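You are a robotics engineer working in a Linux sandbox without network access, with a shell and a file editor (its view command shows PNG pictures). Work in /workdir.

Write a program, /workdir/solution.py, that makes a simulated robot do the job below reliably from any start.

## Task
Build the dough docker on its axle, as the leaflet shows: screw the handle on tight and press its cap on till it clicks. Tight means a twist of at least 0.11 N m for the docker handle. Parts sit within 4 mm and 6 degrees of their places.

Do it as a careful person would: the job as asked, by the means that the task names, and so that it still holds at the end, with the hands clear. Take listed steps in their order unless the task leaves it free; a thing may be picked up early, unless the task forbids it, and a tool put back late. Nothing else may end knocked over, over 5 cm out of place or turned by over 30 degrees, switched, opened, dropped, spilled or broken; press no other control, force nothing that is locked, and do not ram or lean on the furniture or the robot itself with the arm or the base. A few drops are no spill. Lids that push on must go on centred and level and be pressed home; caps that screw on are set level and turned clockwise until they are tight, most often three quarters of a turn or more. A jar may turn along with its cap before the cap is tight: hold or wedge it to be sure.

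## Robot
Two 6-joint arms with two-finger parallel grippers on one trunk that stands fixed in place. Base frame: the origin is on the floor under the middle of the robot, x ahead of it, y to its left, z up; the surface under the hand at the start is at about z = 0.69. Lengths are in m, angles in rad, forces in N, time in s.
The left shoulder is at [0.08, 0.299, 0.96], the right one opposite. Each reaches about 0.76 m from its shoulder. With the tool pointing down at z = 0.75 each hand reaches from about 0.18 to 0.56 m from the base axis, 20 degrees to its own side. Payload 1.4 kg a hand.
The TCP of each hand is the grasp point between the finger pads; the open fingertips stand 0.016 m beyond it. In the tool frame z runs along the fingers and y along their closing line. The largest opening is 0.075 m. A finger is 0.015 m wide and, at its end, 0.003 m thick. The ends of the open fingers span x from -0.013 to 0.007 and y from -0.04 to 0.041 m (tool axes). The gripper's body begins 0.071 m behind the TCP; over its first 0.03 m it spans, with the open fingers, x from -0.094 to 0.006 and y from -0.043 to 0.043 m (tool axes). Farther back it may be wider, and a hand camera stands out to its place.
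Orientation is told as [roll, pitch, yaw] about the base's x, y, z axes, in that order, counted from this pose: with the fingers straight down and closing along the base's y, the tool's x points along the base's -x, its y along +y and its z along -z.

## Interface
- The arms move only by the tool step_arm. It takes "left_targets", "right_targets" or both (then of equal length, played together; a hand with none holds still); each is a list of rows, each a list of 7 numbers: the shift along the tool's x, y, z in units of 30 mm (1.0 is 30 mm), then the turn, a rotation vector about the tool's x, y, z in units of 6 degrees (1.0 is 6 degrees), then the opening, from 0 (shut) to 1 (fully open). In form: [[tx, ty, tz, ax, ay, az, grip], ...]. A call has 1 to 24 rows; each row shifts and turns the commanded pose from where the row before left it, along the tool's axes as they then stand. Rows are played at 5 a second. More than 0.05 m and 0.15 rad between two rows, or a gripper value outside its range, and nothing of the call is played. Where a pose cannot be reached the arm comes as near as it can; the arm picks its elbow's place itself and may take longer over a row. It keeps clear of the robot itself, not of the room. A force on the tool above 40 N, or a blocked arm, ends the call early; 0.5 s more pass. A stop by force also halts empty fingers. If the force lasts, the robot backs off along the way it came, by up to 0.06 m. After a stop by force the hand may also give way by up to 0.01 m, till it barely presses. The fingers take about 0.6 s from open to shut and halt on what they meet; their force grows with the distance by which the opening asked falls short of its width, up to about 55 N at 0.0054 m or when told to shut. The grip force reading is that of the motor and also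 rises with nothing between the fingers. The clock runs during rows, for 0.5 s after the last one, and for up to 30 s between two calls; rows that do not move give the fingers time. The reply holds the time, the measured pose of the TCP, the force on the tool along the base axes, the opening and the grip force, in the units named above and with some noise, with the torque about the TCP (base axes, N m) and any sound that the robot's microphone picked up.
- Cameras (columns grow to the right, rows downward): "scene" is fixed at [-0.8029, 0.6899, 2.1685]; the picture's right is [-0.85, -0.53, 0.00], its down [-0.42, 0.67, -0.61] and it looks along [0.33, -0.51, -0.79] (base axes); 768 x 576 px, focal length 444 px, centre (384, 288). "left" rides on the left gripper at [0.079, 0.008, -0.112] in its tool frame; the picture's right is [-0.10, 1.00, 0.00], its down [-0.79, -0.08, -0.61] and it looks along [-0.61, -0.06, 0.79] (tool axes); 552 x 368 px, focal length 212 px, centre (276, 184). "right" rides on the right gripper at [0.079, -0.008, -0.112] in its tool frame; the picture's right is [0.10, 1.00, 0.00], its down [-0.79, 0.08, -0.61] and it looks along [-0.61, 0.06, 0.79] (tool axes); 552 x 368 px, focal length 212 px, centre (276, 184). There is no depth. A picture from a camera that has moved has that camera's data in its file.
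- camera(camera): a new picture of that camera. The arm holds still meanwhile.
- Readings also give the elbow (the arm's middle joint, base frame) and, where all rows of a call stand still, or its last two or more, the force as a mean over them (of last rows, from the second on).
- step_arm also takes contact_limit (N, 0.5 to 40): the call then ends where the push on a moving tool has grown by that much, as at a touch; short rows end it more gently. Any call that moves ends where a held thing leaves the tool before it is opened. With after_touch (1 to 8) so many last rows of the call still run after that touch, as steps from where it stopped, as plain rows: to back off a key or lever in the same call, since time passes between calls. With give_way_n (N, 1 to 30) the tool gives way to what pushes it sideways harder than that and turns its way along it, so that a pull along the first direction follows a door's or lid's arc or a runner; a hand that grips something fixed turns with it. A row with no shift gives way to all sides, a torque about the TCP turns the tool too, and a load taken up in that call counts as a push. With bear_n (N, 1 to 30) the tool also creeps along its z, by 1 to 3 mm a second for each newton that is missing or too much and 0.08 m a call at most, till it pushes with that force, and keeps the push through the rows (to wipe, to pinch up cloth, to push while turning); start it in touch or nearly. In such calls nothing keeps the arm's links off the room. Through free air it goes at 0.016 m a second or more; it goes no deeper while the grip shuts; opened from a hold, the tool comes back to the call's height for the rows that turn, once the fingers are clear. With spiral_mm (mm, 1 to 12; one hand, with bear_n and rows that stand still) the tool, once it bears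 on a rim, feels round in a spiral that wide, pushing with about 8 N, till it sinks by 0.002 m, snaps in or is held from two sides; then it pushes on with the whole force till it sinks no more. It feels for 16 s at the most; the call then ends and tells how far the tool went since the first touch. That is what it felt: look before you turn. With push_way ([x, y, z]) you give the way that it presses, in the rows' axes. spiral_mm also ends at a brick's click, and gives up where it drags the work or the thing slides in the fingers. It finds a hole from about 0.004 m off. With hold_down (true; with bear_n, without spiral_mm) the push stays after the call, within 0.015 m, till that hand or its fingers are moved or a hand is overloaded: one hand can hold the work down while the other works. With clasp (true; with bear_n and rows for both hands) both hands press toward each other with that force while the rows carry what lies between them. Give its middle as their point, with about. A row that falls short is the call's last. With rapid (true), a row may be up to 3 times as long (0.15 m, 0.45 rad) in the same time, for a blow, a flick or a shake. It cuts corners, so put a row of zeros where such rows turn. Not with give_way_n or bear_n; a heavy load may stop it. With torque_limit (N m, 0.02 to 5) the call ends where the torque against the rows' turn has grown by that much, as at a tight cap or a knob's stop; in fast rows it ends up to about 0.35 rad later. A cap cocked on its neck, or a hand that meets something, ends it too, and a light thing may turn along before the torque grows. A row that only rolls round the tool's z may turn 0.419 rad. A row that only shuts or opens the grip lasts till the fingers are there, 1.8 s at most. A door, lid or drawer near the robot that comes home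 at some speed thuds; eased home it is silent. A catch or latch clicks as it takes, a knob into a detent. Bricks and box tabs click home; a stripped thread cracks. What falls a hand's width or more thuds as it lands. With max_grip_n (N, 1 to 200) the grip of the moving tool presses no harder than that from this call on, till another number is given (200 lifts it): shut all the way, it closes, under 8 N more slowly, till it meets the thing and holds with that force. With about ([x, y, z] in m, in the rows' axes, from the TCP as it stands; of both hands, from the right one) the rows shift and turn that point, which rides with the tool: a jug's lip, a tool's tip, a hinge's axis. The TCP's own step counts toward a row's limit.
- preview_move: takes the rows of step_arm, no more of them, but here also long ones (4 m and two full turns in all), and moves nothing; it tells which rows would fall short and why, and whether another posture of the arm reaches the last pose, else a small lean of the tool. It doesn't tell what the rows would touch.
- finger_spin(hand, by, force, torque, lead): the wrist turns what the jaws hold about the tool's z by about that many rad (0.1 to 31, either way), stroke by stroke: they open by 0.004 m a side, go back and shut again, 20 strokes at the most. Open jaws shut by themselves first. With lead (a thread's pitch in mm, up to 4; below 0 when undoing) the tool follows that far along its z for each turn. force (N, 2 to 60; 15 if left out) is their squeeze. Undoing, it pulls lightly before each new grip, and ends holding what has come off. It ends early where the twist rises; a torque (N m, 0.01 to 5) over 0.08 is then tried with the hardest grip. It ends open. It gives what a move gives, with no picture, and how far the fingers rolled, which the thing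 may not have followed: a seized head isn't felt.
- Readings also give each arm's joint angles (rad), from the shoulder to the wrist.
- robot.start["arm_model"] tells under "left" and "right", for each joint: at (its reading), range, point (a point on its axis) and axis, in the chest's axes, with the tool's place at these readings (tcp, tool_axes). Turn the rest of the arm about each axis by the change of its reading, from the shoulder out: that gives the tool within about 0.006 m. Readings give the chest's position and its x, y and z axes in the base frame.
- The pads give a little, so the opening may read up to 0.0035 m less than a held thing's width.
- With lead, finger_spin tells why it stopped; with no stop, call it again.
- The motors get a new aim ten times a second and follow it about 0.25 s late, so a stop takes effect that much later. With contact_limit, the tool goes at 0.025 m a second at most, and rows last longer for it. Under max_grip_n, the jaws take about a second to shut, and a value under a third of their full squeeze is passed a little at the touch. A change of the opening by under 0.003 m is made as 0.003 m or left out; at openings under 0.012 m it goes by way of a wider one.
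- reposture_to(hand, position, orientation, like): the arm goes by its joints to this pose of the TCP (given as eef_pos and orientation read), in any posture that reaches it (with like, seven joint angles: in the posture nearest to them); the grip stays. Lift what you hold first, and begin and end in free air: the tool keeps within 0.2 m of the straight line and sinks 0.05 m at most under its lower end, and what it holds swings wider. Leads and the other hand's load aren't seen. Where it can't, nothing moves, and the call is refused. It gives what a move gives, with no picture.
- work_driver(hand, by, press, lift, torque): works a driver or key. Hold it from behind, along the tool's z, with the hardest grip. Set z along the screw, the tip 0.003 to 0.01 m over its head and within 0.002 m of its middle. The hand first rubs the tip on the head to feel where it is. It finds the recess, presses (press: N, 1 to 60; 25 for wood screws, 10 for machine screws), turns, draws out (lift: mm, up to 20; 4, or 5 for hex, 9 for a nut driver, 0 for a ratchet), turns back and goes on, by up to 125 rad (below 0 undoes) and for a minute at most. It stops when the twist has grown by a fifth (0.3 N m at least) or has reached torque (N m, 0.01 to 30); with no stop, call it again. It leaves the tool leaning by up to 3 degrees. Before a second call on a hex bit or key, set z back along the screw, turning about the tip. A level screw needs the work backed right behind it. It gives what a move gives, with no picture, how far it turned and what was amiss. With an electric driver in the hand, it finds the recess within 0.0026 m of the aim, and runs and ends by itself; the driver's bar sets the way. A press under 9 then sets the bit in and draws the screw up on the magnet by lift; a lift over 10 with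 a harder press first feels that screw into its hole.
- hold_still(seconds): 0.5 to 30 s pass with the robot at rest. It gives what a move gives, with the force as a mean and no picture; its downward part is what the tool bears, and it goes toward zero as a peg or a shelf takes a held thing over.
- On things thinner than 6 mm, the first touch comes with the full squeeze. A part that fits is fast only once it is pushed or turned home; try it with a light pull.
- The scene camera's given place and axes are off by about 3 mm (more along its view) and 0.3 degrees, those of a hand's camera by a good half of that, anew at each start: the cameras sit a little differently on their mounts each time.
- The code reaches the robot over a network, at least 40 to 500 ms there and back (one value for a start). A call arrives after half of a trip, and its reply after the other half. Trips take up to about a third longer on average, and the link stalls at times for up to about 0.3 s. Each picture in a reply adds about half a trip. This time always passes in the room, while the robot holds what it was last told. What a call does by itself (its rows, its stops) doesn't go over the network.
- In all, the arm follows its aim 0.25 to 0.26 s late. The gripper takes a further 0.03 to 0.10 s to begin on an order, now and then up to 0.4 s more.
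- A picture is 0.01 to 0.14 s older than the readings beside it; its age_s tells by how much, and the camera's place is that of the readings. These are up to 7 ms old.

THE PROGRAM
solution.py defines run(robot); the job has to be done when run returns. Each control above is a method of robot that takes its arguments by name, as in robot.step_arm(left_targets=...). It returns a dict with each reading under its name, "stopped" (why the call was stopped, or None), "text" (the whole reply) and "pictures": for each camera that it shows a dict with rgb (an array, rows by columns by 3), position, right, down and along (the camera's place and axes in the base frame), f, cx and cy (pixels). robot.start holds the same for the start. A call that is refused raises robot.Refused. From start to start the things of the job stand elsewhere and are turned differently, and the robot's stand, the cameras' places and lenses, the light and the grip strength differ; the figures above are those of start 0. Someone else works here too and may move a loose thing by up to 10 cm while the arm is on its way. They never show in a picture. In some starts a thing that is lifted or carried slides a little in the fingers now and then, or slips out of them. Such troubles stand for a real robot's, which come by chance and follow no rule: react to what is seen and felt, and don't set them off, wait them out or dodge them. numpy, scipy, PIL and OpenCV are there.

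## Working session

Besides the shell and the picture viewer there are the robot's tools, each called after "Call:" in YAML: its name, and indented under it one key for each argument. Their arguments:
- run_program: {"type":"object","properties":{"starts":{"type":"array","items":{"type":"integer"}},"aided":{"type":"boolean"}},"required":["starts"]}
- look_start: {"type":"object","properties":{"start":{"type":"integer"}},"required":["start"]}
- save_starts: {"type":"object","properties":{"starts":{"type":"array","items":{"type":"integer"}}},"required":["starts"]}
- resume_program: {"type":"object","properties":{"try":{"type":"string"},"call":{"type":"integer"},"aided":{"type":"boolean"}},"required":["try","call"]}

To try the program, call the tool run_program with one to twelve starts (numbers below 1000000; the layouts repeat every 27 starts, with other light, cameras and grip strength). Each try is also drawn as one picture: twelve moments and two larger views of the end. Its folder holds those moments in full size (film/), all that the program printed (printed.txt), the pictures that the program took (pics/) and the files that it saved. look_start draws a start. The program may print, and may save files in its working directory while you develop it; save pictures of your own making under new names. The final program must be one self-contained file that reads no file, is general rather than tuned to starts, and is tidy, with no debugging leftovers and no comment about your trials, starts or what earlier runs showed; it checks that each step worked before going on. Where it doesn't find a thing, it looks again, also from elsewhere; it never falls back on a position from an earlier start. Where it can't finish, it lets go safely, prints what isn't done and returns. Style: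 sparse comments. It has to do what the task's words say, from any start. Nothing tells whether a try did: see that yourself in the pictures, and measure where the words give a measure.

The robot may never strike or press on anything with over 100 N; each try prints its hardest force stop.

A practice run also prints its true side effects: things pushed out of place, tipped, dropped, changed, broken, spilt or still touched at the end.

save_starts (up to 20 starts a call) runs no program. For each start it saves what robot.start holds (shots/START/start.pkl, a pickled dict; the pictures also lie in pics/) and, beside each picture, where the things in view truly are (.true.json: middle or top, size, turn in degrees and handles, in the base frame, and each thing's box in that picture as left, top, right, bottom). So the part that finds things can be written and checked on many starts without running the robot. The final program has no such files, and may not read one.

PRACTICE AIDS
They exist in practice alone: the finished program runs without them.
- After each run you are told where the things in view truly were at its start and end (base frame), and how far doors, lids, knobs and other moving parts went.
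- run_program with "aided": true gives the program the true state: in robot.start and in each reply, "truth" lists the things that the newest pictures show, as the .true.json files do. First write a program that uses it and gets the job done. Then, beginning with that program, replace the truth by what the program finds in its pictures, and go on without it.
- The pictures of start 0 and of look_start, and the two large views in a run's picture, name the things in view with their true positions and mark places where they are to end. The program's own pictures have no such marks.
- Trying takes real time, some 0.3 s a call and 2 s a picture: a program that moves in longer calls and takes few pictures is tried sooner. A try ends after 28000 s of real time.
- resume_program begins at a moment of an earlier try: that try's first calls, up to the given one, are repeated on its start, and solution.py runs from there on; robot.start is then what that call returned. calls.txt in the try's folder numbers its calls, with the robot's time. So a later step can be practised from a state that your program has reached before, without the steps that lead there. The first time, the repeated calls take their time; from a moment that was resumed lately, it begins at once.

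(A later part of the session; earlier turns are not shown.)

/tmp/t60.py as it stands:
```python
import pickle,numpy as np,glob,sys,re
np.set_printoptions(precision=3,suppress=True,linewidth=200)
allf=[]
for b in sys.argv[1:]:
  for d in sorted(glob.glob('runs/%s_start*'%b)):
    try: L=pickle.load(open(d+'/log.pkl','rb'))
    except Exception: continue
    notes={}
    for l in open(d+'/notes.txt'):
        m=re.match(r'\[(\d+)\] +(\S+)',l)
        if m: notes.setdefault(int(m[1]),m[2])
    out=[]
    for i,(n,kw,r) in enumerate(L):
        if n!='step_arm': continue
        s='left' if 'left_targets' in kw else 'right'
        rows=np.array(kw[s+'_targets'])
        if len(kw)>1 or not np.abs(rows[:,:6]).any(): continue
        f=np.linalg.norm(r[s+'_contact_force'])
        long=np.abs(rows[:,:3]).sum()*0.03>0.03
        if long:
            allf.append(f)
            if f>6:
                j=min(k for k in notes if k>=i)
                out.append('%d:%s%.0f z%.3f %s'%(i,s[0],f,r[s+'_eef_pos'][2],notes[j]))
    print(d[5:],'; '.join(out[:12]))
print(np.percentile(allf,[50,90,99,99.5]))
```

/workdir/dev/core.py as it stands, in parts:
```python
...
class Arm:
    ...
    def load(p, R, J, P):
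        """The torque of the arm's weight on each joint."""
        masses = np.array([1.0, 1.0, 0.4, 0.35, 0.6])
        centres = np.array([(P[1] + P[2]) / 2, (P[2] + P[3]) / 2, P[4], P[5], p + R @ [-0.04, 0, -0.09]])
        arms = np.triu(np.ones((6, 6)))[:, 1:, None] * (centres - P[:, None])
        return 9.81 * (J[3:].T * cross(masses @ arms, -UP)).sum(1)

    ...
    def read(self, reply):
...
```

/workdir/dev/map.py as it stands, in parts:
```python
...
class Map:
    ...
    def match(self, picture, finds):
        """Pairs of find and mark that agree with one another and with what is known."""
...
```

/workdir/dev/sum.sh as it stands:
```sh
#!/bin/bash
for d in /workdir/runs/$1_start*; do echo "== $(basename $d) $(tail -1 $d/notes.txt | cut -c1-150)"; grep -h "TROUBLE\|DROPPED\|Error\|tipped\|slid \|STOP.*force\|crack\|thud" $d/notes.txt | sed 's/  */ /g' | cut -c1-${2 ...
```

Call:
run_program:
  starts: [14,15,16,18,22,24,25,66]
  aided: true

```text
start 14: the program ran to its end; ended at 1974 s after 955 calls; force stops 0; side effects: none; picture: runs/036_start14/film.png
truly, at the start (base frame, m): end flange middle [0.354, 0.075, 0.706], turned -90.0 degrees; pin wheel middle [0.592, 0.155, 0.706], turned 102.0 degrees; spacer ring middle [0.569, -0.07, 0.706], turned -56.0 degrees; pin wheel middle [0.363, 0.262, 0.706], turned 12.0 degrees; spacer ring middle [0.559, -0.14, 0.706], turned -22.0 degrees; pin wheel middle [0.536, 0.375, 0.706], turned 44.0 degrees; spacer ring middle [0.574, -0.21, 0.706], turned 12.0 degrees; pin wheel middle [0.446, 0.17, 0.706], turned 104.0 degrees; spacer ring middle [0.469, -0.097, 0.706], turned 41.0 degrees; pin wheel middle [0.484, 0.265, 0.706], turned 63.0 degrees; spacer ring middle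 [0.479, -0.15, 0.706], turned 80.0 degrees; pin wheel middle [0.564, 0.243, 0.706], turned -88.0 degrees; spacer ring middle [0.494, -0.22, 0.706], turned 114.0 degrees; pin wheel middle [0.361, 0.158, 0.706], turned -108.0 degrees; end flange middle [0.354, -0.005, 0.706], turned 148.0 degrees; docker handle middle [0.534, -0.285, 0.737], turned -90.0 degrees
truly, at the end (base frame, m): end flange middle [0.459, 0.04, 0.779], turned -98.0 degrees; pin wheel middle [0.459, 0.04, 0.805], turned 63.0 degrees; pin wheel middle [0.459, 0.04, 0.872], turned -29.0 degrees; pin wheel middle [0.459, 0.04, 0.889], turned 1.0 degrees; pin wheel middle [0.459, 0.04, 0.822], turned 96.0 degrees; pin wheel middle [0.459, 0.04, 0.839], turned 34.0 degrees; pin wheel middle [0.459, 0.04, 0.856], turned -123.0 degrees; pin wheel middle [0.459, 0.04, 0.788], turned -119.0 degrees; end flange middle [0.459, 0.04, 0.898], turned 139.0 degrees; docker handle middle [0.459, 0.04, 0.942], turned 11.0 degrees; handle cap middle [0.459, 0.04, 0.975], turned -19.0 degrees

start 15: the program ran to its end; ended at 1821 s after 846 calls; force stops 0; side effects: none; picture: runs/036_start15/film.png
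truly, at the start (base frame, m): end flange middle [0.354, 0.125, 0.706], turned -90.0 degrees; pin wheel middle [0.636, 0.397, 0.706], turned 9.0 degrees; spacer ring middle [0.569, -0.02, 0.706], turned -56.0 degrees; pin wheel middle [0.351, 0.243, 0.706], turned 111.0 degrees; spacer ring middle [0.559, -0.09, 0.706], turned -22.0 degrees; pin wheel middle [0.38, 0.384, 0.706], turned -99.0 degrees; spacer ring middle [0.574, -0.16, 0.706], turned 12.0 degrees; pin wheel middle [0.593, 0.175, 0.706], turned 106.0 degrees; spacer ring middle [0.525, 0.028, 0.706], turned 57.0 degrees; pin wheel middle [0.47, 0.28, 0.706], turned 93.0 degrees; spacer ring middle [0.479, -0.1, 0.706], turned 80.0 degrees; pin wheel middle [0.588, 0.302, 0.706], turned 161.0 degrees; spacer ring middle [0.494, -0.17, 0.706], turned 114.0 degrees; pin wheel middle [0.474, 0.497, 0.706], turned 144.0 degrees; end flange middle [0.354, 0.045, 0.706], turned 148.0 degrees; docker handle middle [0.534, -0.235, 0.737], turned -90.0 degrees
truly, at the end (base frame, m): end flange middle [0.459, 0.09, 0.779], turned -109.0 degrees; pin wheel middle [0.459, 0.09, 0.872], turned -59.0 degrees; pin wheel middle [0.459, 0.09, 0.805], turned 63.0 degrees; pin wheel middle [0.458, 0.09, 0.856], turned -152.0 degrees; pin wheel middle [0.459, 0.09, 0.788], turned 56.0 degrees; pin wheel middle [0.459, 0.09, 0.822], turned 58.0 degrees; pin wheel middle [0.459, 0.09, 0.839], turned 117.0 degrees; pin wheel middle [0.459, 0.09, 0.889], turned 61.0 degrees; end flange middle [0.459, 0.09, 0.898], turned 145.0 degrees; docker handle middle [0.459, 0.09, 0.942], turned 18.0 degrees; handle cap middle [0.459, 0.09, 0.975], turned -163.0 degrees

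start 16: the program ran to its end; ended at 1803 s after 810 calls; force stops 0; side effects: none; picture: runs/036_start16/film.png
truly, at the start (base frame, m): end flange middle [0.354, 0.125, 0.706], turned -90.0 degrees; pin wheel middle [0.604, 0.265, 0.706], turned -44.0 degrees; spacer ring middle [0.569, -0.02, 0.706], turned -56.0 degrees; pin wheel middle [0.572, 0.371, 0.706], turned -99.0 degrees; spacer ring middle [0.559, -0.09, 0.706], turned -22.0 degrees; pin wheel middle [0.642, 0.455, 0.706], turned -68.0 degrees; spacer ring middle [0.574, -0.16, 0.706], turned 12.0 degrees; pin wheel middle [0.424, 0.192, 0.706], turned 73.0 degrees; spacer ring middle [0.451, 0.016, 0.706], turned -29.0 degrees; pin wheel middle [0.484, 0.315, 0.706], turned 63.0 degrees; spacer ring middle [0.479, -0.1, 0.706], turned 80.0 degrees; pin wheel middle [0.344, 0.376, 0.706], turned -168.0 degrees; spacer ring middle [0.494, -0.17, 0.706], turned 114.0 degrees; pin wheel middle [0.376, 0.289, 0.706], turned 113.0 degrees; end flange middle [0.354, 0.045, 0.706], turned 148.0 degrees; docker handle middle [0.534, -0.235, 0.737], turned -90.0 degrees
truly, at the end (base frame, m): end flange middle [0.459, 0.09, 0.779], turned -103.0 degrees; pin wheel middle [0.459, 0.09, 0.839], turned -94.0 degrees; pin wheel middle [0.459, 0.09, 0.856], turned -151.0 degrees; pin wheel middle [0.458, 0.089, 0.889], turned -122.0 degrees; pin wheel middle [0.459, 0.09, 0.788], turned 64.0 degrees; pin wheel middle [0.459, 0.09, 0.822], turned 36.0 degrees; pin wheel middle [0.459, 0.09, 0.872], turned 90.0 degrees; pin wheel middle [0.459, 0.09, 0.805], turned 54.0 degrees; end flange middle [0.458, 0.089, 0.898], turned 141.0 degrees; docker handle middle [0.459, 0.09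, 0.942], turned 18.0 degrees; handle cap middle [0.459, 0.09, 0.975], turned -108.0 degrees; floured tray middle [0.549, -0.576, 0.707], turned -89.0 degrees

start 18: the program ran to its end; ended at 1962 s after 867 calls; force stops 0; side effects: none; picture: runs/036_start18/film.png
truly, at the start (base frame, m): end flange middle [0.304, 0.175, 0.706], turned -90.0 degrees; pin wheel middle [0.592, 0.445, 0.706], turned 94.0 degrees; spacer ring middle [0.519, 0.03, 0.706], turned -56.0 degrees; pin wheel middle [0.524, 0.273, 0.706], turned 173.0 degrees; spacer ring middle [0.509, -0.04, 0.706], turned -22.0 degrees; pin wheel middle [0.431, 0.496, 0.706], turned 75.0 degrees; spacer ring middle [0.524, -0.11, 0.706], turned 12.0 degrees; pin wheel middle [0.345, 0.269, 0.706], turned 26.0 degrees; spacer ring middle [0.443, 0.057, 0.706], turned 52.0 degrees; pin wheel middle [0.434, 0.365, 0.706], turned 63.0 degrees; spacer ring middle [0.429, -0.05, 0.706], turned 80.0 degrees; pin wheel middle [0.346, 0.469, 0.706], turned 114.0 degrees; spacer ring middle [0.444, -0.12, 0.706], turned 114.0 degrees; pin wheel middle [0.341, 0.375, 0.706], turned -106.0 degrees; end flange middle [0.304, 0.095, 0.706], turned 148.0 degrees; docker handle middle [0.484, -0.185, 0.737], turned -90.0 degrees
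truly, at the end (base frame, m): end flange middle [0.409, 0.14, 0.779], turned -90.0 degrees; pin wheel middle [0.409, 0.139, 0.872], turned 28.0 degrees; pin wheel middle [0.409, 0.14, 0.788], turned 117.0 degrees; pin wheel middle [0.409, 0.139, 0.889], turned -3.0 degrees; pin wheel middle [0.409, 0.14, 0.839], turned -28.0 degrees; pin wheel middle [0.409, 0.14, 0.805], turned 7.0 degrees; pin wheel middle [0.409, 0.139, 0.856], turned 31.0 degrees; pin wheel middle [0.408, 0.14, 0.822], turned -126.0 degrees; end flange middle [0.409, 0.139, 0.898], turned 135.0 degrees; docker handle middle [0.409, 0.14, 0.942], turned 19.0 degrees; handle cap middle [0.409, 0.14, 0.975], turned -72.0 degrees; floured tray middle [0.498, -0.512, 0.707], turned -89.0 degrees; docker axle middle [0.409, 0.14, 0.81], turned -90.0 degrees

start 22: the program ran to its end; ended at 2044 s after 929 calls; force stops 0; side effects: none; picture: runs/036_start22/film.png
truly, at the start (base frame, m): end flange middle [0.354, 0.075, 0.706], turned -90.0 degrees; pin wheel middle [0.6, 0.147, 0.706], turned 59.0 degrees; spacer ring middle [0.569, -0.07, 0.706], turned -56.0 degrees; pin wheel middle [0.585, 0.354, 0.706], turned 139.0 degrees; spacer ring middle [0.559, -0.14, 0.706], turned -22.0 degrees; pin wheel middle [0.36, 0.263, 0.706], turned 74.0 degrees; spacer ring middle [0.574, -0.21, 0.706], turned 12.0 degrees; pin wheel middle [0.438, 0.338, 0.706], turned 85.0 degrees; spacer ring middle [0.521, -0.055, 0.706], turned 173.0 degrees; pin wheel middle [0.498, 0.256, 0.706], turned 89.0 degrees; spacer ring middle [0.479, -0.15, 0.706], turned 80.0 degrees; pin wheel middle [0.589, 0.255, 0.706], turned 143.0 degrees; spacer ring middle [0.494, -0.22, 0.706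], turned 114.0 degrees; pin wheel middle [0.329, 0.184, 0.706], turned -175.0 degrees; end flange middle [0.354, -0.005, 0.706], turned 148.0 degrees; docker handle middle [0.534, -0.285, 0.737], turned -90.0 degrees
truly, at the end (base frame, m): end flange middle [0.459, 0.04, 0.779], turned -103.0 degrees; pin wheel middle [0.459, 0.04, 0.788], turned 27.0 degrees; pin wheel middle [0.459, 0.04, 0.889], turned 84.0 degrees; pin wheel middle [0.459, 0.04, 0.839], turned 27.0 degrees; spacer ring middle [0.459, 0.04, 0.881], turned 25.0 degrees; pin wheel middle [0.459, 0.04, 0.872], turned 25.0 degrees; pin wheel middle [0.459, 0.04, 0.822], turned 49.0 degrees; pin wheel middle [0.459, 0.04, 0.856], turned 82.0 degrees; pin wheel middle [0.459, 0.04, 0.805], turned 168.0 degrees; end flange middle [0.459, 0.04, 0.898], turned 147.0 degrees; docker handle middle [0.459, 0.04, 0.942], turned 11.0 degrees; handle cap middle [0.459, 0.04, 0.975], turned 89.0 degrees

start 24: the program ran to its end; ended at 1741 s after 819 calls; force stops 0; side effects: none; picture: runs/036_start24/film.png
truly, at the start (base frame, m): end flange middle [0.304, 0.175, 0.706], turned -90.0 degrees; pin wheel middle [0.541, 0.352, 0.706], turned -27.0 degrees; spacer ring middle [0.519, 0.03, 0.706], turned -56.0 degrees; pin wheel middle [0.292, 0.399, 0.706], turned 59.0 degrees; spacer ring middle [0.509, -0.04, 0.706], turned -22.0 degrees; pin wheel middle [0.55, 0.505, 0.706], turned 166.0 degrees; spacer ring middle [0.524, -0.11, 0.706], turned 12.0 degrees; pin wheel middle [0.43, 0.251, 0.706], turned 177.0 degrees; spacer ring middle [0.405, 0.005, 0.706], turned 101.0 degrees; pin wheel middle [0.434, 0.365, 0.706], turned 63.0 degrees; spacer ring middle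 [0.429, -0.05, 0.706], turned 80.0 degrees; pin wheel middle [0.382, 0.484, 0.706], turned 101.0 degrees; spacer ring middle [0.444, -0.12, 0.706], turned 114.0 degrees; pin wheel middle [0.331, 0.297, 0.706], turned 64.0 degrees; end flange middle [0.304, 0.095, 0.706], turned 148.0 degrees; docker handle middle [0.484, -0.185, 0.737], turned -90.0 degrees
truly, at the end (base frame, m): end flange middle [0.409, 0.14, 0.779], turned -85.0 degrees; pin wheel middle [0.409, 0.14, 0.839], turned -90.0 degrees; pin wheel middle [0.409, 0.14, 0.889], turned 56.0 degrees; pin wheel middle [0.409, 0.14, 0.856], turned 88.0 degrees; pin wheel middle [0.409, 0.14, 0.788], turned 151.0 degrees; pin wheel middle [0.409, 0.14, 0.822], turned 1.0 degrees; pin wheel middle [0.409, 0.14, 0.872], turned 30.0 degrees; pin wheel middle [0.409, 0.14, 0.805], turned 54.0 degrees; end flange middle [0.409, 0.14, 0.898], turned 140.0 degrees; docker handle middle [0.409, 0.14, 0.942], turned 23.0 degrees; handle cap middle [0.409, 0.14, 0.975], turned 70.0 degrees; floured tray middle [0.505, -0.508, 0.707], turned -87.0 degrees; docker axle middle [0.409, 0.14, 0.81], turned -90.0 degrees

start 25: the program ran to its end; ended at 1772 s after 834 calls; force stops 0; side effects: none; picture: runs/036_start25/film.png
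truly, at the start (base frame, m): end flange middle [0.304, 0.175, 0.706], turned -90.0 degrees; pin wheel middle [0.486, 0.256, 0.706], turned 115.0 degrees; spacer ring middle [0.519, 0.03, 0.706], turned -56.0 degrees; pin wheel middle [0.529, 0.355, 0.706], turned -39.0 degrees; spacer ring middle [0.509, -0.04, 0.706], turned -22.0 degrees; pin wheel middle [0.562, 0.459, 0.706], turned -56.0 degrees; spacer ring middle [0.524, -0.11, 0.706], turned 12.0 degrees; pin wheel middle [0.298, 0.412, 0.706], turned -108.0 degrees; spacer ring middle [0.446, 0.06, 0.706], turned 1.0 degrees; pin wheel middle [0.389, 0.324, 0.706], turned -15.0 degrees; spacer ring middle [0.429, -0.05, 0.706], turned 80.0 degrees; pin wheel middle [0.458, 0.545, 0.706], turned 148.0 degrees; spacer ring middle [0.444, -0.12, 0.706], turned 114.0 degrees; pin wheel middle [0.382, 0.228, 0.706], turned -148.0 degrees; end flange middle [0.304, 0.095, 0.706], turned 148.0 degrees; docker handle middle [0.484, -0.185, 0.737], turned -90.0 degrees
truly, at the end (base frame, m): end flange middle [0.409, 0.14, 0.779], turned -87.0 degrees; pin wheel middle [0.409, 0.139, 0.805], turned 89.0 degrees; pin wheel middle [0.409, 0.14, 0.839], turned -91.0 degrees; pin wheel middle [0.409, 0.139, 0.856], turned -111.0 degrees; pin wheel middle [0.409, 0.139, 0.889], turned 151.0 degrees; pin wheel middle [0.409, 0.14, 0.822], turned -63.0 degrees; pin wheel middle [0.409, 0.139, 0.872], turned 58.0 degrees; pin wheel middle [0.409, 0.14, 0.788], turned -123.0 degrees; end flange middle [0.409, 0.139, 0.898], turned 143.0 degrees; docker handle middle [0.409, 0.14, 0.942], turned -70.0 degrees; handle cap middle [0.409, 0.14, 0.975], turned 52.0 degrees; docker axle middle [0.409, 0.14, 0.81], turned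 -90.0 degrees; floured tray middle [0.504, -0.517, 0.707], turned -89.0 degrees

start 66: the program ran to its end; ended at 1996 s after 871 calls; force stops 0; side effects: none; picture: runs/036_start66/film.png
truly, at the start (base frame, m): end flange middle [0.254, 0.225, 0.706], turned -90.0 degrees; pin wheel middle [0.481, 0.341, 0.706], turned -160.0 degrees; spacer ring middle [0.469, 0.08, 0.706], turned -56.0 degrees; pin wheel middle [0.246, 0.465, 0.706], turned -57.0 degrees; spacer ring middle [0.459, 0.01, 0.706], turned -22.0 degrees; pin wheel middle [0.513, 0.531, 0.706], turned 25.0 degrees; spacer ring middle [0.474, -0.06, 0.706], turned 12.0 degrees; pin wheel middle [0.523, 0.443, 0.706], turned 174.0 degrees; spacer ring middle [0.397, 0.068, 0.706], turned -27.0 degrees; pin wheel middle [0.349, 0.428, 0.706], turned -21.0 degrees; spacer ring middle [0.379, 0.0, 0.706], turned 80.0 degrees; pin wheel middle [0.339, 0.547, 0.706], turned 73.0 degrees; spacer ring middle [0.394, -0.07, 0.706], turned 114.0 degrees; pin wheel middle [0.2, 0.344, 0.706], turned -20.0 degrees; end flange middle [0.254, 0.145, 0.706], turned 148.0 degrees; docker handle middle [0.434, -0.135, 0.737], turned -90.0 degrees
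truly, at the end (base frame, m): end flange middle [0.359, 0.19, 0.779], turned -131.0 degrees; pin wheel middle [0.359, 0.19, 0.788], turned 153.0 degrees; pin wheel middle [0.358, 0.19, 0.872], turned -60.0 degrees; pin wheel middle [0.359, 0.19, 0.856], turned -61.0 degrees; pin wheel middle [0.359, 0.19, 0.822], turned 121.0 degrees; pin wheel middle [0.359, 0.19, 0.805], turned -96.0 degrees; pin wheel middle [0.359, 0.19, 0.839], turned -1.0 degrees; pin wheel middle [0.359, 0.19, 0.889], turned -61.0 degrees; end flange middle [0.359, 0.19, 0.898], turned -173.0 degrees; docker handle middle [0.359, 0.19, 0.942], turned 26.0 degrees; handle cap middle [0.359, 0.19, 0.975], turned 99.0 degrees; docker axle middle [0.359, 0.19, 0.81], turned -90.0 degrees; floured tray middle [0.449, -0.464, 0.707], turned -90.0 degrees; long wooden board middle [0.359, 0.19, 0.718], turned -90.0 degrees
```

```bash
cd /workdir; dev/sum.sh 036 150 14; python3 /tmp/t60.py 036 | head -40; for d in runs/036*; do echo $d; grep "stroke" $d/notes.txt | tail -4 | cut -c1-200 | sed 's/  */ /g'; done
```

```text
== 036_start14 [955] END []
[87] TROUBLE the wheel is not where it was
== 036_start15 [846] END []
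[538] TROUBLE the spacer is not where it was
[806] TROUBLE the cap is not where it was
== 036_start16 [810] END []
[771] TROUBLE the cap is not where it was
== 036_start18 [867] END []
[98] TEXT step_arm heard: thud | stopped in row 13 (left hand): the held thing left the tool; the commanded pose is now the measured one
[98] TROUBLE the wheel slipped out of the fingers
== 036_start22 [929] END []
[405] TROUBLE the spacer slipped out of the fingers
== 036_start24 [819] END []
[298] TROUBLE the spacer is not where it was
[344] TROUBLE the wheel slipped out of the fingers
[739] TROUBLE the cap is not where it was
[761] TROUBLE the cap is not where it was
[782] slid TRUE flange d=[ 84.3 92.8 -71. ] yaw -88.0 tilt 0
== 036_start25 [834] END []
[206] TROUBLE the spacer is not where it was
== 036_start66 [871] END []
[463] slid TRUE wheel d=[111.9 -3. 0.5] yaw -29.0 tilt 0
[561] slid TRUE wheel d=[21.4 3.4 0.5] yaw -23.0 tilt 0
036_start14 142:l6 z0.725 land; 339:l7 z0.724 land
036_start15 
036_start16 354:r6 z0.722 land
036_start18 
036_start22 
036_start24 116:l6 z0.721 land; 393:l6 z0.721 land
036_start25 
036_start66 
[1.847 3.408 4.78  5.32 ]
runs/036_start14
[894] stroke 0.2143 -1.3624 0 [-1.6402 -1.9511 -1.7826] 0.0255 [-2.6 1.1 0.4] [-0.03 0. 0.03]
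[899] stroke 0.2037 -1.337 0 [-0.6977 -0.875 -0.0108] 0.0255 [-3.1 2. -0.1] [-0.2 -0.01 0.22]
[903] stroke 0.2174 0.0921 1 [ 0.22 0.595 -1.177] 0.0255 [-2.5 0.3 -0.1] [ 0.07 -0.02 0.07]
[907] stroke 0.1065 0.0718 2 [-0.6794 0.401 -0.1589] 0.0262 [-2.7 1.7 -2.3] [ 0.07 -0.1 0.14]
runs/036_start15
[782] stroke 0.2989 -1.2426 0 [0.4023 1.4841 1.2813] 0.0252 [-2.9 1.2 1.1] [-0.16 -0.05 0.23]
[786] stroke 0.3184 0.1445 1 [-0.1494 0.5021 1.1936] 0.0264 [-0.7 0.2 0.2] [ 0.16 -0.04 0.17]
[790] stroke 0.1942 -1.2677 1 [ 1.5838 -3.5477 -0.3445] 0.0252 [-2.8 0.4 -0.5] [-0.01 -0.04 0.06]
[794] stroke 0.304 0.2283 2 [0.786 0.2095 0.5487] 0.0256 [-1.9 1. 0.7] [ 0.12 -0.02 -0.03]
runs/036_start16
[751] stroke 0.3122 -1.2645 0 [ 0.1177 -1.1806 -0.7408] 0.0252 [-2.9 1. 1.3] [-0.04 0.04 0.07]
[755] stroke 0.3126 -1.2485 0 [ 0.9243 -1.2159 -0.8934] 0.0252 [-3.1 0.4 -0.4] [ 0.02 -0.05 0.19]
[759] stroke 0.3128 0.2183 1 [0.6224 1.5284 0.2416] 0.0253 [-0.4 -0.2 -0.1] [0.14 0.07 0.06]
[763] stroke 0.2451 0.2165 2 [-0.1474 1.1976 -1.1831] 0.0255 [-1.1 0.2 -0.6] [0.14 0.07 0.03]
runs/036_start18
[780] stroke 0.3568 -1.2184 0 [-0.6465 -2.4275 -0.0529] 0.0252 [-2.5 -0.1 0.7] [-0.03 0.05 0.02]
[784] stroke 0.3559 -1.1979 0 [ 0.2951 -0.9345 -0.0648] 0.0252 [-2.1 1.3 -0.3] [-0.1 -0.05 0.23]
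[788] stroke 0.3634 0.234 1 [ 0.5923 -0.2574 0.0055] 0.0255 [-0.3 1.1 -0.1] [0.14 0.04 0.09]
[793] stroke 0.2394 0.2149 2 [-0.2815 -0.5041 -0.698 ] 0.0258 [-1. 0.7 0.6] [ 0.15 -0.1 0.09]
runs/036_start22
[857] stroke 0.1978 -1.3461 0 [-1.0143 -0.0746 -0.343 ] 0.0255 [-2.5 2.7 -1.2] [-0.14 0.09 0.19]
[862] stroke 0.1996 0.0194 1 [-0.7418 -0.0717 0.6787] 0.0266 [-0.8 0.2 -1.2] [ 0.18 -0.05 0.04]
[866] stroke 0.0617 -1.3529 1 [ 0.3948 -3.2553 0.3569] 0.0255 [-2. 0.8 -0.9] [ 0.02 -0.06 0.05]
[870] stroke 0.2431 0.0822 2 [ 0.8009 0.0917 -0.1451] 0.0255 [-0.9 1.6 -0.9] [ 0.11 -0.03 0.02]
runs/036_start24
[711] stroke 0.355 -1.1906 0 [-0.0865 -0.0825 -0.9819] 0.0252 [-1.4 0.9 0.2] [-0.14 -0.01 0.23]
[715] stroke 0.366 0.2703 1 [-0.9852 -0.3464 -1.3003] 0.0258 [-1.6 -1.4 0.9] [0.2 0.02 0.11]
[719] stroke 0.2728 -1.1857 1 [ 2.7354 -8.753 0.1378] 0.0242 [-1.4 -1.2 -0.1] [ 0.04 -0.09 0.36]
[724] stroke 0.3572 0.2813 2 [-2.1796 -0.8519 -0.0662] 0.0256 [-1.3 -0.2 0. ] [0.19 0.02 0.06]
runs/036_start25
[779] stroke 0.3608 -1.2111 0 [-1.1299 -0.6332 -1.1215] 0.0252 [-1.3 0.3 0. ] [-0.05 -0.03 0.02]
[783] stroke 0.3555 -1.1929 0 [ 0.055 -1.2161 -0.4908] 0.0254 [-2.2 -0.4 -0.9] [-0.15 0.06 0.23]
[787] stroke 0.3637 0.2378 1 [-0.5299 1.4593 -0.0451] 0.0259 [-1.1 0.3 0.1] [ 0.06 -0.04 0.08]
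[791] stroke 0.255 0.2338 2 [-0.6788 1.5031 0.4532] 0.026 [-0.4 0.5 -0.8] [ 0.02 -0.03 0.05]
runs/036_start66
[819] stroke 0.4279 -1.1441 0 [ 0.4335 -1.0247 -0.1548] 0.0254 [-2.6 -0.7 -0.5] [ 0. -0.04 0.03]
[823] stroke 0.4227 -1.133 0 [ 1.2704 -0.7843 0.0068] 0.0254 [-1.5 -1.1 0.4] [-0.04 -0.19 0.22]
[827] stroke 0.4275 0.3156 1 [ 0.6175 0.604 -0.9677] 0.0257 [-1.5 0.6 0.9] [ 0.07 -0.04 0.02]
[832] stroke 0.351 0.3261 2 [-0.8291 0.7899 -0.6701] 0.0257 [-0.2 0.6 -0.2] [ 0.16 -0.03 0.14]
```

View /workdir/runs/036_start66/film.png

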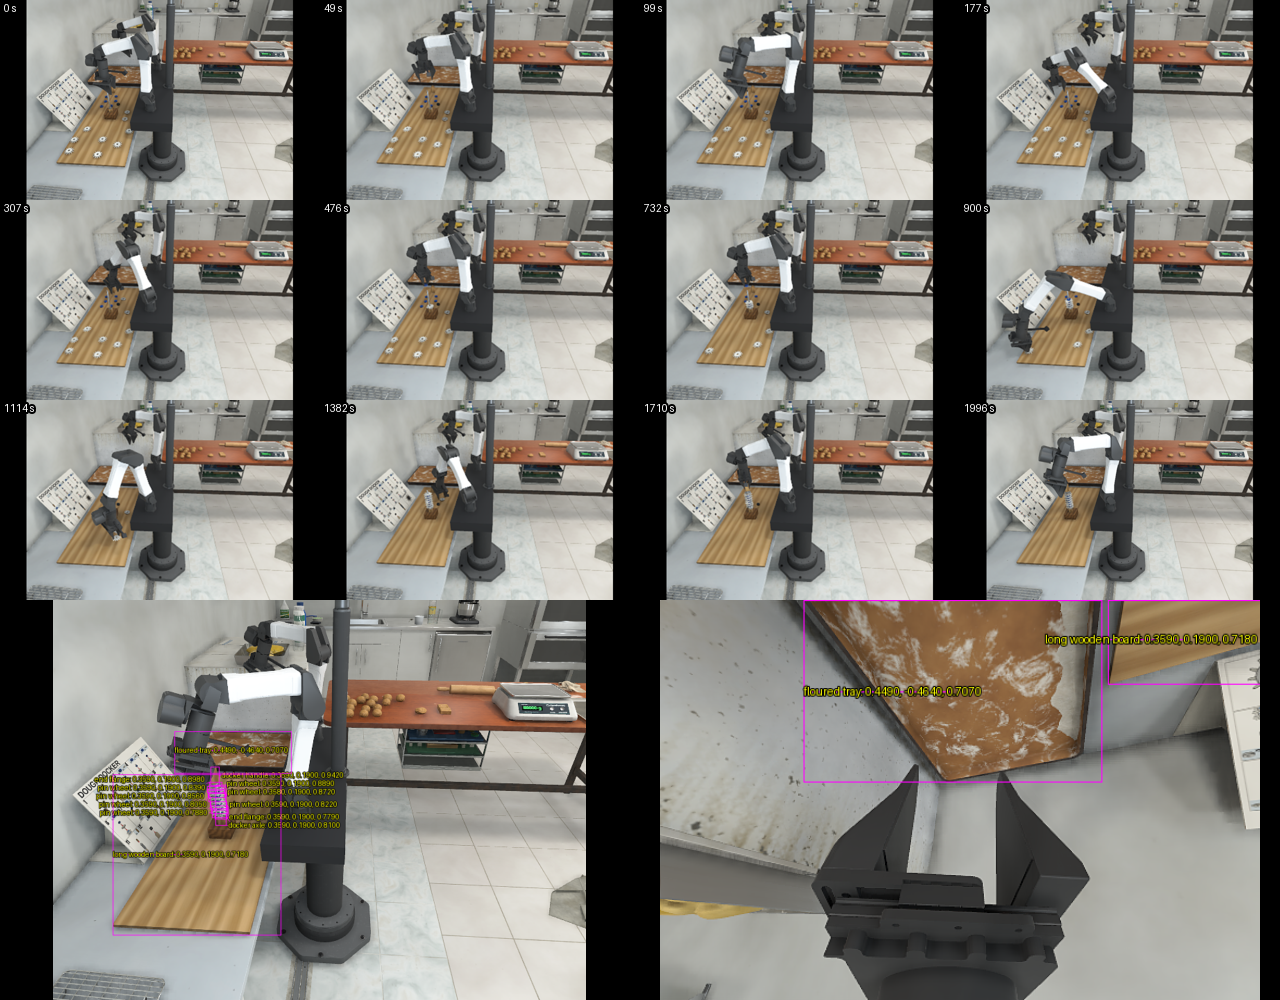

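```bash
cd /workdir; python3 - <<'E'
import glob,re
for d in sorted(glob.glob('runs/0[23]*_start*')):
    try: L=open(d+'/notes.txt').read().splitlines()
    except: continue
    S=[re.match(r'\[\d+\] stroke (\S+) (\S+) (\d)',l) for l in L]; S=[m for m in S if m]
    if S: print(d[5:],''.join('.' if float(m[1])-float(m[2])>1.2 and i>=0 else 'S' for i,m in enumerate(S)), ' '.join('%.2f'%(float(m[1])-float(m[2])) for m in S[-4:]), 'crack' if any('crack' in l for l in L) else '')
E
python3 - <<'E'
import pickle
L=pickle.load(open('/workdir/runs/036_start24/log.pkl','rb'))
for i in (711,715,719,724): print(i,L[i][2]['text'][:900],'\n')
E
```

```text
021_start29 ...............SS 1.57 1.55 0.10 0.04 
021_start31 ...............SS 1.57 1.55 0.14 0.08 
021_start32 S...............SS 1.56 1.55 0.12 0.02 
021_start34 ...............SS 1.57 1.56 0.11 0.14 
021_start36 ...............SS 1.56 1.55 0.24 0.04 
021_start38 ................S.SS 0.12 1.46 0.11 0.05 
021_start40 ...............SS 1.56 1.55 0.13 0.04 
021_start41 ...............S..S..S.S.SS 0.16 1.43 0.11 0.03 
021_start42 ...............S.SS 0.14 1.43 0.11 0.03 
021_start43 ...............SS 1.57 1.55 0.14 0.02 
021_start45 ...............S.SS 0.19 1.44 0.14 0.03 
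025_start37 ...............SS 1.56 1.55 0.15 0.06 
025_start39 ...............SS 1.57 1.55 0.11 0.04 
025_start44 ...............SS 1.57 1.55 0.13 0.02 
025_start46 ...............SS 1.57 1.55 0.16 0.03 
025_start47 S...............S 1.57 1.57 1.49 0.07 
025_start48 ...............SS 1.58 1.56 0.16 0.10 
025_start49 ...............S.S 1.54 0.11 1.44 0.09 
025_start50 ...............S.S 1.55 0.14 1.43 0.15 
025_start51 ...............SS 1.56 1.55 0.12 0.05 
025_start52 ................SS 1.57 1.56 0.18 0.03 
027_start32 ...............SS 1.57 1.54 0.14 0.05 
027_start37 ...............SS 1.56 1.55 0.11 0.06 
027_start44 .................SS 1.56 1.56 0.08 0.03 
027_start46 ...............S.S 1.56 0.10 1.49 0.13 
027_start47 ...............SS 1.57 1.54 0.16 0.10 
027_start48 ..................SS 1.57 1.57 0.30 0.05 
027_start49 ...............SS 1.58 1.55 0.12 0.09 
027_start51 S...............S.S 1.54 0.14 1.43 0.12 
027_start52 S...............SS 1.56 1.55 0.12 0.04 
027_start53 S...............S.S 1.55 0.11 1.47 0.10 
028_start19 S...............SS 1.57 1.55 0.14 0.02 
028_start35 ...............SS 1.57 1.55 0.14 0.02 
028_start8 ...............S.S 1.55 0.10 1.46 0.05 
031_start19 S...............S.S 1.55 0.14 1.44 0.13 
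031_start20 ...............SS 1.57 1.55 0.12 0.03 
031_start39 ...............SS 1.57 1.56 0.18 0.04 
031_start46 ...............SS 1.57 1.56 0.12 0.04 
031_start47 ...............S.S 1.54 0.19 1.45 0.11 
035_start11 ...............SS 1.57 1.55 0.11 0.02 
035_start13 ...............SS 1.56 1.55 0.17 0.04 
035_start9 ...............SS 1.57 1.55 0.11 0.03 
036_start14 ...............SS 1.58 1.54 0.13 0.03 
036_start15 ...............S.S 1.54 0.17 1.46 0.08 
036_start16 ...............SS 1.58 1.56 0.09 0.03 
036_start18 ...............SS 1.58 1.55 0.13 0.02 
036_start22 ...............S.S 1.54 0.18 1.41 0.16 
036_start24 ................S.S 1.55 0.10 1.46 0.08 
036_start25 ...............SS 1.57 1.55 0.13 0.02 
036_start66 ...............SS 1.57 1.56 0.11 0.02 
711 clock: 1488.2
left_eef_pos: [0.4143, 0.1382, 0.9439]
left_orientation: [0.051, -0.37, -1.276]
left_contact_force: [-1.4, 0.9, 0.2]
left_mean force: [-2.01, 1.05, -0.27]
left_ft_torque: [-0.14, -0.01, 0.23]
left_width: 0.0252
left_grip_force: 31.8
left_joint angles: [0.405, 0.304, 0.0, 1.611, 0.942, 1.325, -0.826]
left_elbow: [0.151, 0.2609, 1.2121]
right_eef_pos: [0.3032, -0.4328, 1.0517]
right_orientation: [0.003, -0.41, -0.497]
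right_contact_force: [-0.8, 0.1, 0.0]
right_mean force: [0.0, 0.21, 0.09]
right_ft_torque: [0.0, -0.02, -0.02]
right_width: 0.0522
right_grip_force: 0.1
right_joint angles: [-0.503, -0.155, 0.0, 1.689, 1.197, 1.564, -0.005]
right_elbow: [0.042, -0.2899, 1.221]
left joints allow a turn about the tool's z of: [1.047, -2.967]
chest position: [-0.0002, 0.0002, 0.9601]
chest axes: [[1.0, 0.0, 0.0], [0.0, 1.0, 0.0], [0.0, 0.0, 1.0]] 

715 clock: 1498.2
left_eef_pos: [0.4085, 0.1395, 0.9447]
left_orientation: [0.032, -0.408, 0.193]
left_contact_force: [-1.6, -1.4, 0.9]
left_ft_torque: [0.2, 0.02, 0.11]
left_width: 0.0258
left_grip_force: 32.5
left_joint angles: [0.483, 0.281, 0.0, 1.642, 0.911, 1.848, 0.641]
left_elbow: [0.1429, 0.257, 1.2142]
right_eef_pos: [0.3032, -0.4328, 1.0517]
right_orientation: [0.003, -0.41, -0.497]
right_contact_force: [0.4, 0.3, 0.3]
right_ft_torque: [0.03, 0.02, 0.0]
right_width: 0.0522
right_grip_force: 0.1
right_joint angles: [-0.503, -0.155, 0.0, 1.689, 1.197, 1.564, -0.005]
right_elbow: [0.042, -0.2899, 1.221]
left joints allow a turn about the tool's z of: [2.793, -1.396]
chest position: [-0.0002, 0.0002, 0.9601]
chest axes: [[1.0, 0.0, 0.0], [0.0, 1.0, 0.0], [0.0, 0.0, 1.0]]
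stopped in row 5 (left hand): the torque grew by the amount asked; the commanded pose is now the measured one 

719 clock: 1509.9
left_eef_pos: [0.4171, 0.1295, 0.9441]
left_orientation: [0.051, -0.4, -1.271]
left_contact_force: [-1.4, -1.2, -0.1]
left_mean force: [-1.99, -1.69, -0.11]
left_ft_torque: [0.04, -0.09, 0.36]
left_width: 0.0242
left_grip_force: 26.9
left_joint angles: [0.414, 0.309, 0.0, 1.609, 0.916, 1.307, -0.806]
left_elbow: [0.1519, 0.2601, 1.2122]
right_eef_pos: [0.3032, -0.4328, 1.0517]
right_orientation: [0.003, -0.41, -0.497]
right_contact_force: [0.3, 0.1, -0.4]
right_mean force: [0.05, -0.37, -0.03]
right_ft_torque: [0.01, 0.04, 0.01]
right_width: 0.0522
right_grip_force: 0.1
right_joint angles: [-0.503, -0.155, 0.0, 1.689, 1.197, 1.564, -0.005]
right_elbow: [0.042, -0.2899, 1.221]
left joints allow a turn about the tool's z of: [1.222, -2.967]
chest position: [-0.0002, 0.0001, 0.9601]
chest axes: [[1.0, 0.0, 0.0], [0.0, 1.0, 0.0001], [0.0, -0.0001, 1.0]] 

724 clock: 1520.7
left_eef_pos: [0.4072, 0.139, 0.9458]
left_orientation: [0.026, -0.405, 0.206]
left_contact_force: [-1.3, -0.2, 0.0]
left_ft_torque: [0.19, 0.02, 0.06]
left_width: 0.0256
left_grip_force: 33.7
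left_joint angles: [0.483, 0.279, 0.0, 1.639, 0.92, 1.845, 0.654]
left_elbow: [0.142, 0.2569, 1.2141]
right_eef_pos: [0.3032, -0.4328, 1.0517]
right_orientation: [0.003, -0.41, -0.497]
right_contact_force: [0.4, 0.6, -0.3]
right_ft_torque: [0.02, -0.02, 0.04]
right_width: 0.0522
right_grip_force: 0.1
right_joint angles: [-0.503, -0.155, 0.0, 1.689, 1.197, 1.564, -0.005]
right_elbow: [0.042, -0.2899, 1.221]
left joints allow a turn about the tool's z of: [2.793, -1.396]
chest position: [-0.0002, 0.0002, 0.9601]
chest axes: [[1.0, 0.0, 0.0], [0.0, 1.0, 0.0], [0.0, 0.0, 1.0]]
stopped in row 6 (left hand): the torque grew by the amount asked; the commanded pose is now the measured one 
```

```bash
cd /workdir; python3 - <<'E'
import pickle,re,glob
for run in ['036_start24','036_start15','036_start22','036_start14','036_start25','031_start47','031_start19','021_start41']:
    L=pickle.load(open('/workdir/runs/%s/log.pkl'%run,'rb'))
    ids=[int(re.match(r'\[(\d+)',l)[1]) for l in open('/workdir/runs/%s/notes.txt'%run) if '] stroke' in l]
    out=[]
    for i in range(ids[-4],ids[-1]+6):
        T=[t for t in L[i][2].get('truth') or [] if 'handle' in t['name'] and 'cap' not in t['name']]
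        out.append('%s%s'%('*' if i in ids else '',T[0]['yaw'] if T else '-'))
    print(run,' '.join(out))
print(T)
E
```

```text
036_start24 *23.0 24.0 24.0 24.0 *19.0 20.0 20.0 20.0 *21.0 23.0 23.0 23.0 23.0 *19.0 20.0 20.0 20.0 20.0 20.0
036_start15 *19.0 20.0 20.0 20.0 *14.0 15.0 15.0 14.0 *15.0 15.0 15.0 16.0 *14.0 15.0 15.0 15.0 15.0 15.0
036_start22 *14.0 14.0 14.0 14.0 14.0 *7.0 8.0 8.0 7.0 *10.0 10.0 10.0 14.0 *8.0 8.0 8.0 8.0 8.0 8.0
036_start14 *102.0 102.0 102.0 102.0 102.0 *14.0 14.0 14.0 14.0 *7.0 8.0 8.0 7.0 *7.0 8.0 8.0 8.0 8.0 8.0
036_start25 *20.0 20.0 20.0 20.0 *-69.0 -68.0 -68.0 -68.0 *-73.0 -73.0 -73.0 -73.0 *-73.0 -73.0 -73.0 -73.0 -73.0 -73.0
031_start47 *23.0 24.0 24.0 23.0 *18.0 18.0 18.0 17.0 *19.0 19.0 19.0 19.0 *17.0 18.0 18.0 18.0 18.0 18.0
031_start19 *19.0 19.0 19.0 19.0 *13.0 14.0 14.0 13.0 *15.0 15.0 15.0 18.0 *14.0 14.0 14.0 14.0 14.0 14.0
021_start41 *8.0 9.0 9.0 9.0 *10.0 11.0 11.0 11.0 11.0 12.0 *9.0 9.0 9.0 9.0 *8.0 9.0 9.0 9.0 9.0 9.0
[{'name': 'docker handle', 'centre': [0.459, 0.04, 0.942], 'size': [0.027, 0.027, 0.07], 'yaw': 9.0, 'tilt': 0, 'foot_top_z': [0.907, 0.977]}]
```

```bash
cd /workdir; python3 - <<'E'
import pickle,re,glob
for run in ['036_start24','036_start15','036_start22','036_start14','036_start25','036_start66','036_start16','036_start18']:
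    L=pickle.load(open('/workdir/runs/%s/log.pkl'%run,'rb'))
    ids=[int(re.match(r'\[(\d+)',l)[1]) for l in open('/workdir/runs/%s/notes.txt'%run) if '] stroke' in l]
    out=[];last=None
    for i in range(ids[-3],len(L)):
        T=[t for t in L[i][2].get('truth') or [] if 'handle' in t['name'] and 'cap' not in t['name']]
        v=T[0]['yaw'] if T else None
        if v is not None and v!=last or i==ids[-1]: out.append('%s%d@%.0fs:%s'%('*' if i in ids else '',i,L[i][2]['clock'],v)); last=v
    print(run,' '.join(out),'end',len(L))
E
grep -n "pushed\|gauged\|seated\|hover" runs/036_start14/notes.txt | tail -6 | cut -c1-150
```

```text
036_start24 *715@1498s:19.0 716@1499s:20.0 *719@1510s:21.0 720@1511s:23.0 *724@1521s:19.0 725@1522s:20.0 814@1729s:21.0 816@1732s:23.0 end 820
036_start15 *786@1703s:14.0 787@1704s:15.0 789@1708s:14.0 *790@1714s:15.0 793@1722s:16.0 *794@1724s:14.0 795@1725s:15.0 840@1807s:16.0 841@1809s:17.0 842@1810s:18.0 end 847
036_start22 *862@1904s:7.0 863@1906s:8.0 865@1909s:7.0 *866@1914s:10.0 869@1922s:14.0 *870@1924s:8.0 922@2028s:10.0 924@2032s:11.0 end 930
036_start14 *899@1873s:14.0 *903@1883s:7.0 904@1884s:8.0 906@1888s:7.0 *907@1889s:7.0 908@1890s:8.0 947@1956s:10.0 949@1960s:11.0 end 956
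036_start25 *783@1672s:-69.0 784@1673s:-68.0 *787@1682s:-73.0 *791@1689s:-73.0 828@1758s:-71.0 830@1761s:-70.0 end 835
036_start66 *823@1901s:27.0 *827@1911s:23.0 *832@1919s:22.0 833@1920s:23.0 866@1984s:24.0 867@1987s:25.0 868@1988s:26.0 end 872
036_start16 *755@1675s:18.0 756@1677s:19.0 *759@1686s:15.0 *763@1692s:15.0 803@1786s:17.0 805@1789s:18.0 end 811
036_start18 *784@1786s:22.0 785@1788s:23.0 *788@1797s:16.0 792@1803s:17.0 *793@1805s:16.0 860@1946s:17.0 861@1948s:18.0 863@1952s:19.0 end 868
758:[834] seated [0.4568 0.0445 0.9473] 0.15 TRUE handle d=[-2.2  4.5  0.3] yaw -79.0 tilt 0
782:[910] seated [0.4572 0.0452 0.9421] 0.1663 TRUE handle d=[-1.8  5.2  0.1] yaw 8.0 tilt 0
800:[934] hover (0, 0.0045) [0.4573 0.045  0.9422] TRUE axle d=[-1.7  5.   0. ] yaw -93.0 tilt 0
802:[936] gauged 0.2071
808:[943] hover (0, 0) [0.4572 0.0448 0.9423] TRUE axle d=[-1.8  4.8  0. ] yaw -93.0 tilt 0
811:[948] pushed 1 [0.4606 0.0429 0.9746] [-3.6  1.   3.3]
```

```bash
cd /workdir; python3 - <<'E'
import pickle,re,glob
for run in ['036_start24','036_start15','036_start22','036_start14','036_start25','036_start66','036_start16','036_start18']:
    L=pickle.load(open('/workdir/runs/%s/log.pkl'%run,'rb'))
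    ids=[int(re.match(r'\[(\d+)',l)[1]) for l in open('/workdir/runs/%s/notes.txt'%run) if '] stroke' in l]
    out=[];last=None
    for i in range(ids[-5],len(L)):
        T={t['name']:t['yaw'] for t in L[i][2].get('truth') or []}
        v=(T.get('docker handle'),T.get('docker axle'))
        if v[0] is not None and v!=last or i==ids[-1]: out.append('%s%d:%s/%s'%('*' if i in ids else '',i,*v)); last=v
    print(run,' '.join(out).replace('.0',''))
E
```

```text
036_start24 *707:112/None *711:23/None 712:24/None *715:19/None 716:20/None *719:21/None 720:23/None *724:19/None 725:20/None 730:20/-93 732:20/None 741:20/-93 743:20/None 744:20/-93 747:20/None 768:20/-93 769:20/None 771:20/-93 776:20/None 781:20/-93 782:20/None 786:20/-93 790:20/None 795:20/-93 814:21/-92 816:23/-90 819:23/None
036_start15 *777:108/-93 781:108/-92 *782:19/-93 783:20/-93 *786:14/-94 787:15/-93 789:14/-93 *790:15/-93 793:16/-92 *794:14/-93 795:15/-93 840:16/-91 841:17/-91 842:18/-90 846:18/None
036_start22 *852:102/None *857:14/None *862:7/None 863:8/None 865:7/None *866:10/None 869:14/None *870:8/None 884:8/-92 885:8/None 907:8/-92 922:10/-90 924:11/-90 927:11/None
036_start14 *890:-168/-92 *894:102/-92 *899:14/-93 900:14/-92 902:14/-93 *903:7/-94 904:8/-93 906:7/-93 *907:7/-93 908:8/-93 947:10/-90 949:11/-90 954:11/None
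036_start25 *775:109/None 776:110/None *779:20/None *783:-69/None 784:-68/None *787:-73/None *791:-73/None 828:-71/None 830:-70/None
036_start66 *815:-154/None *819:116/None *823:27/None *827:23/None *832:22/None 833:23/None 866:24/None 867:25/None 868:26/None
036_start16 *747:-162/None *751:107/None 754:108/None *755:18/None 756:19/None *759:15/None *763:15/None 803:17/None 805:18/None
036_start18 *776:-159/-92 *780:111/-93 781:111/-92 *784:22/-93 785:23/-93 *788:16/-93 792:17/-93 *793:16/-93 799:16/None 813:16/-93 816:16/None 819:16/-93 821:16/None 824:16/-93 828:16/None 836:16/-93 837:16/None 840:16/-93 860:17/-93 861:18/-92 862:18/-91 863:19/-90
```

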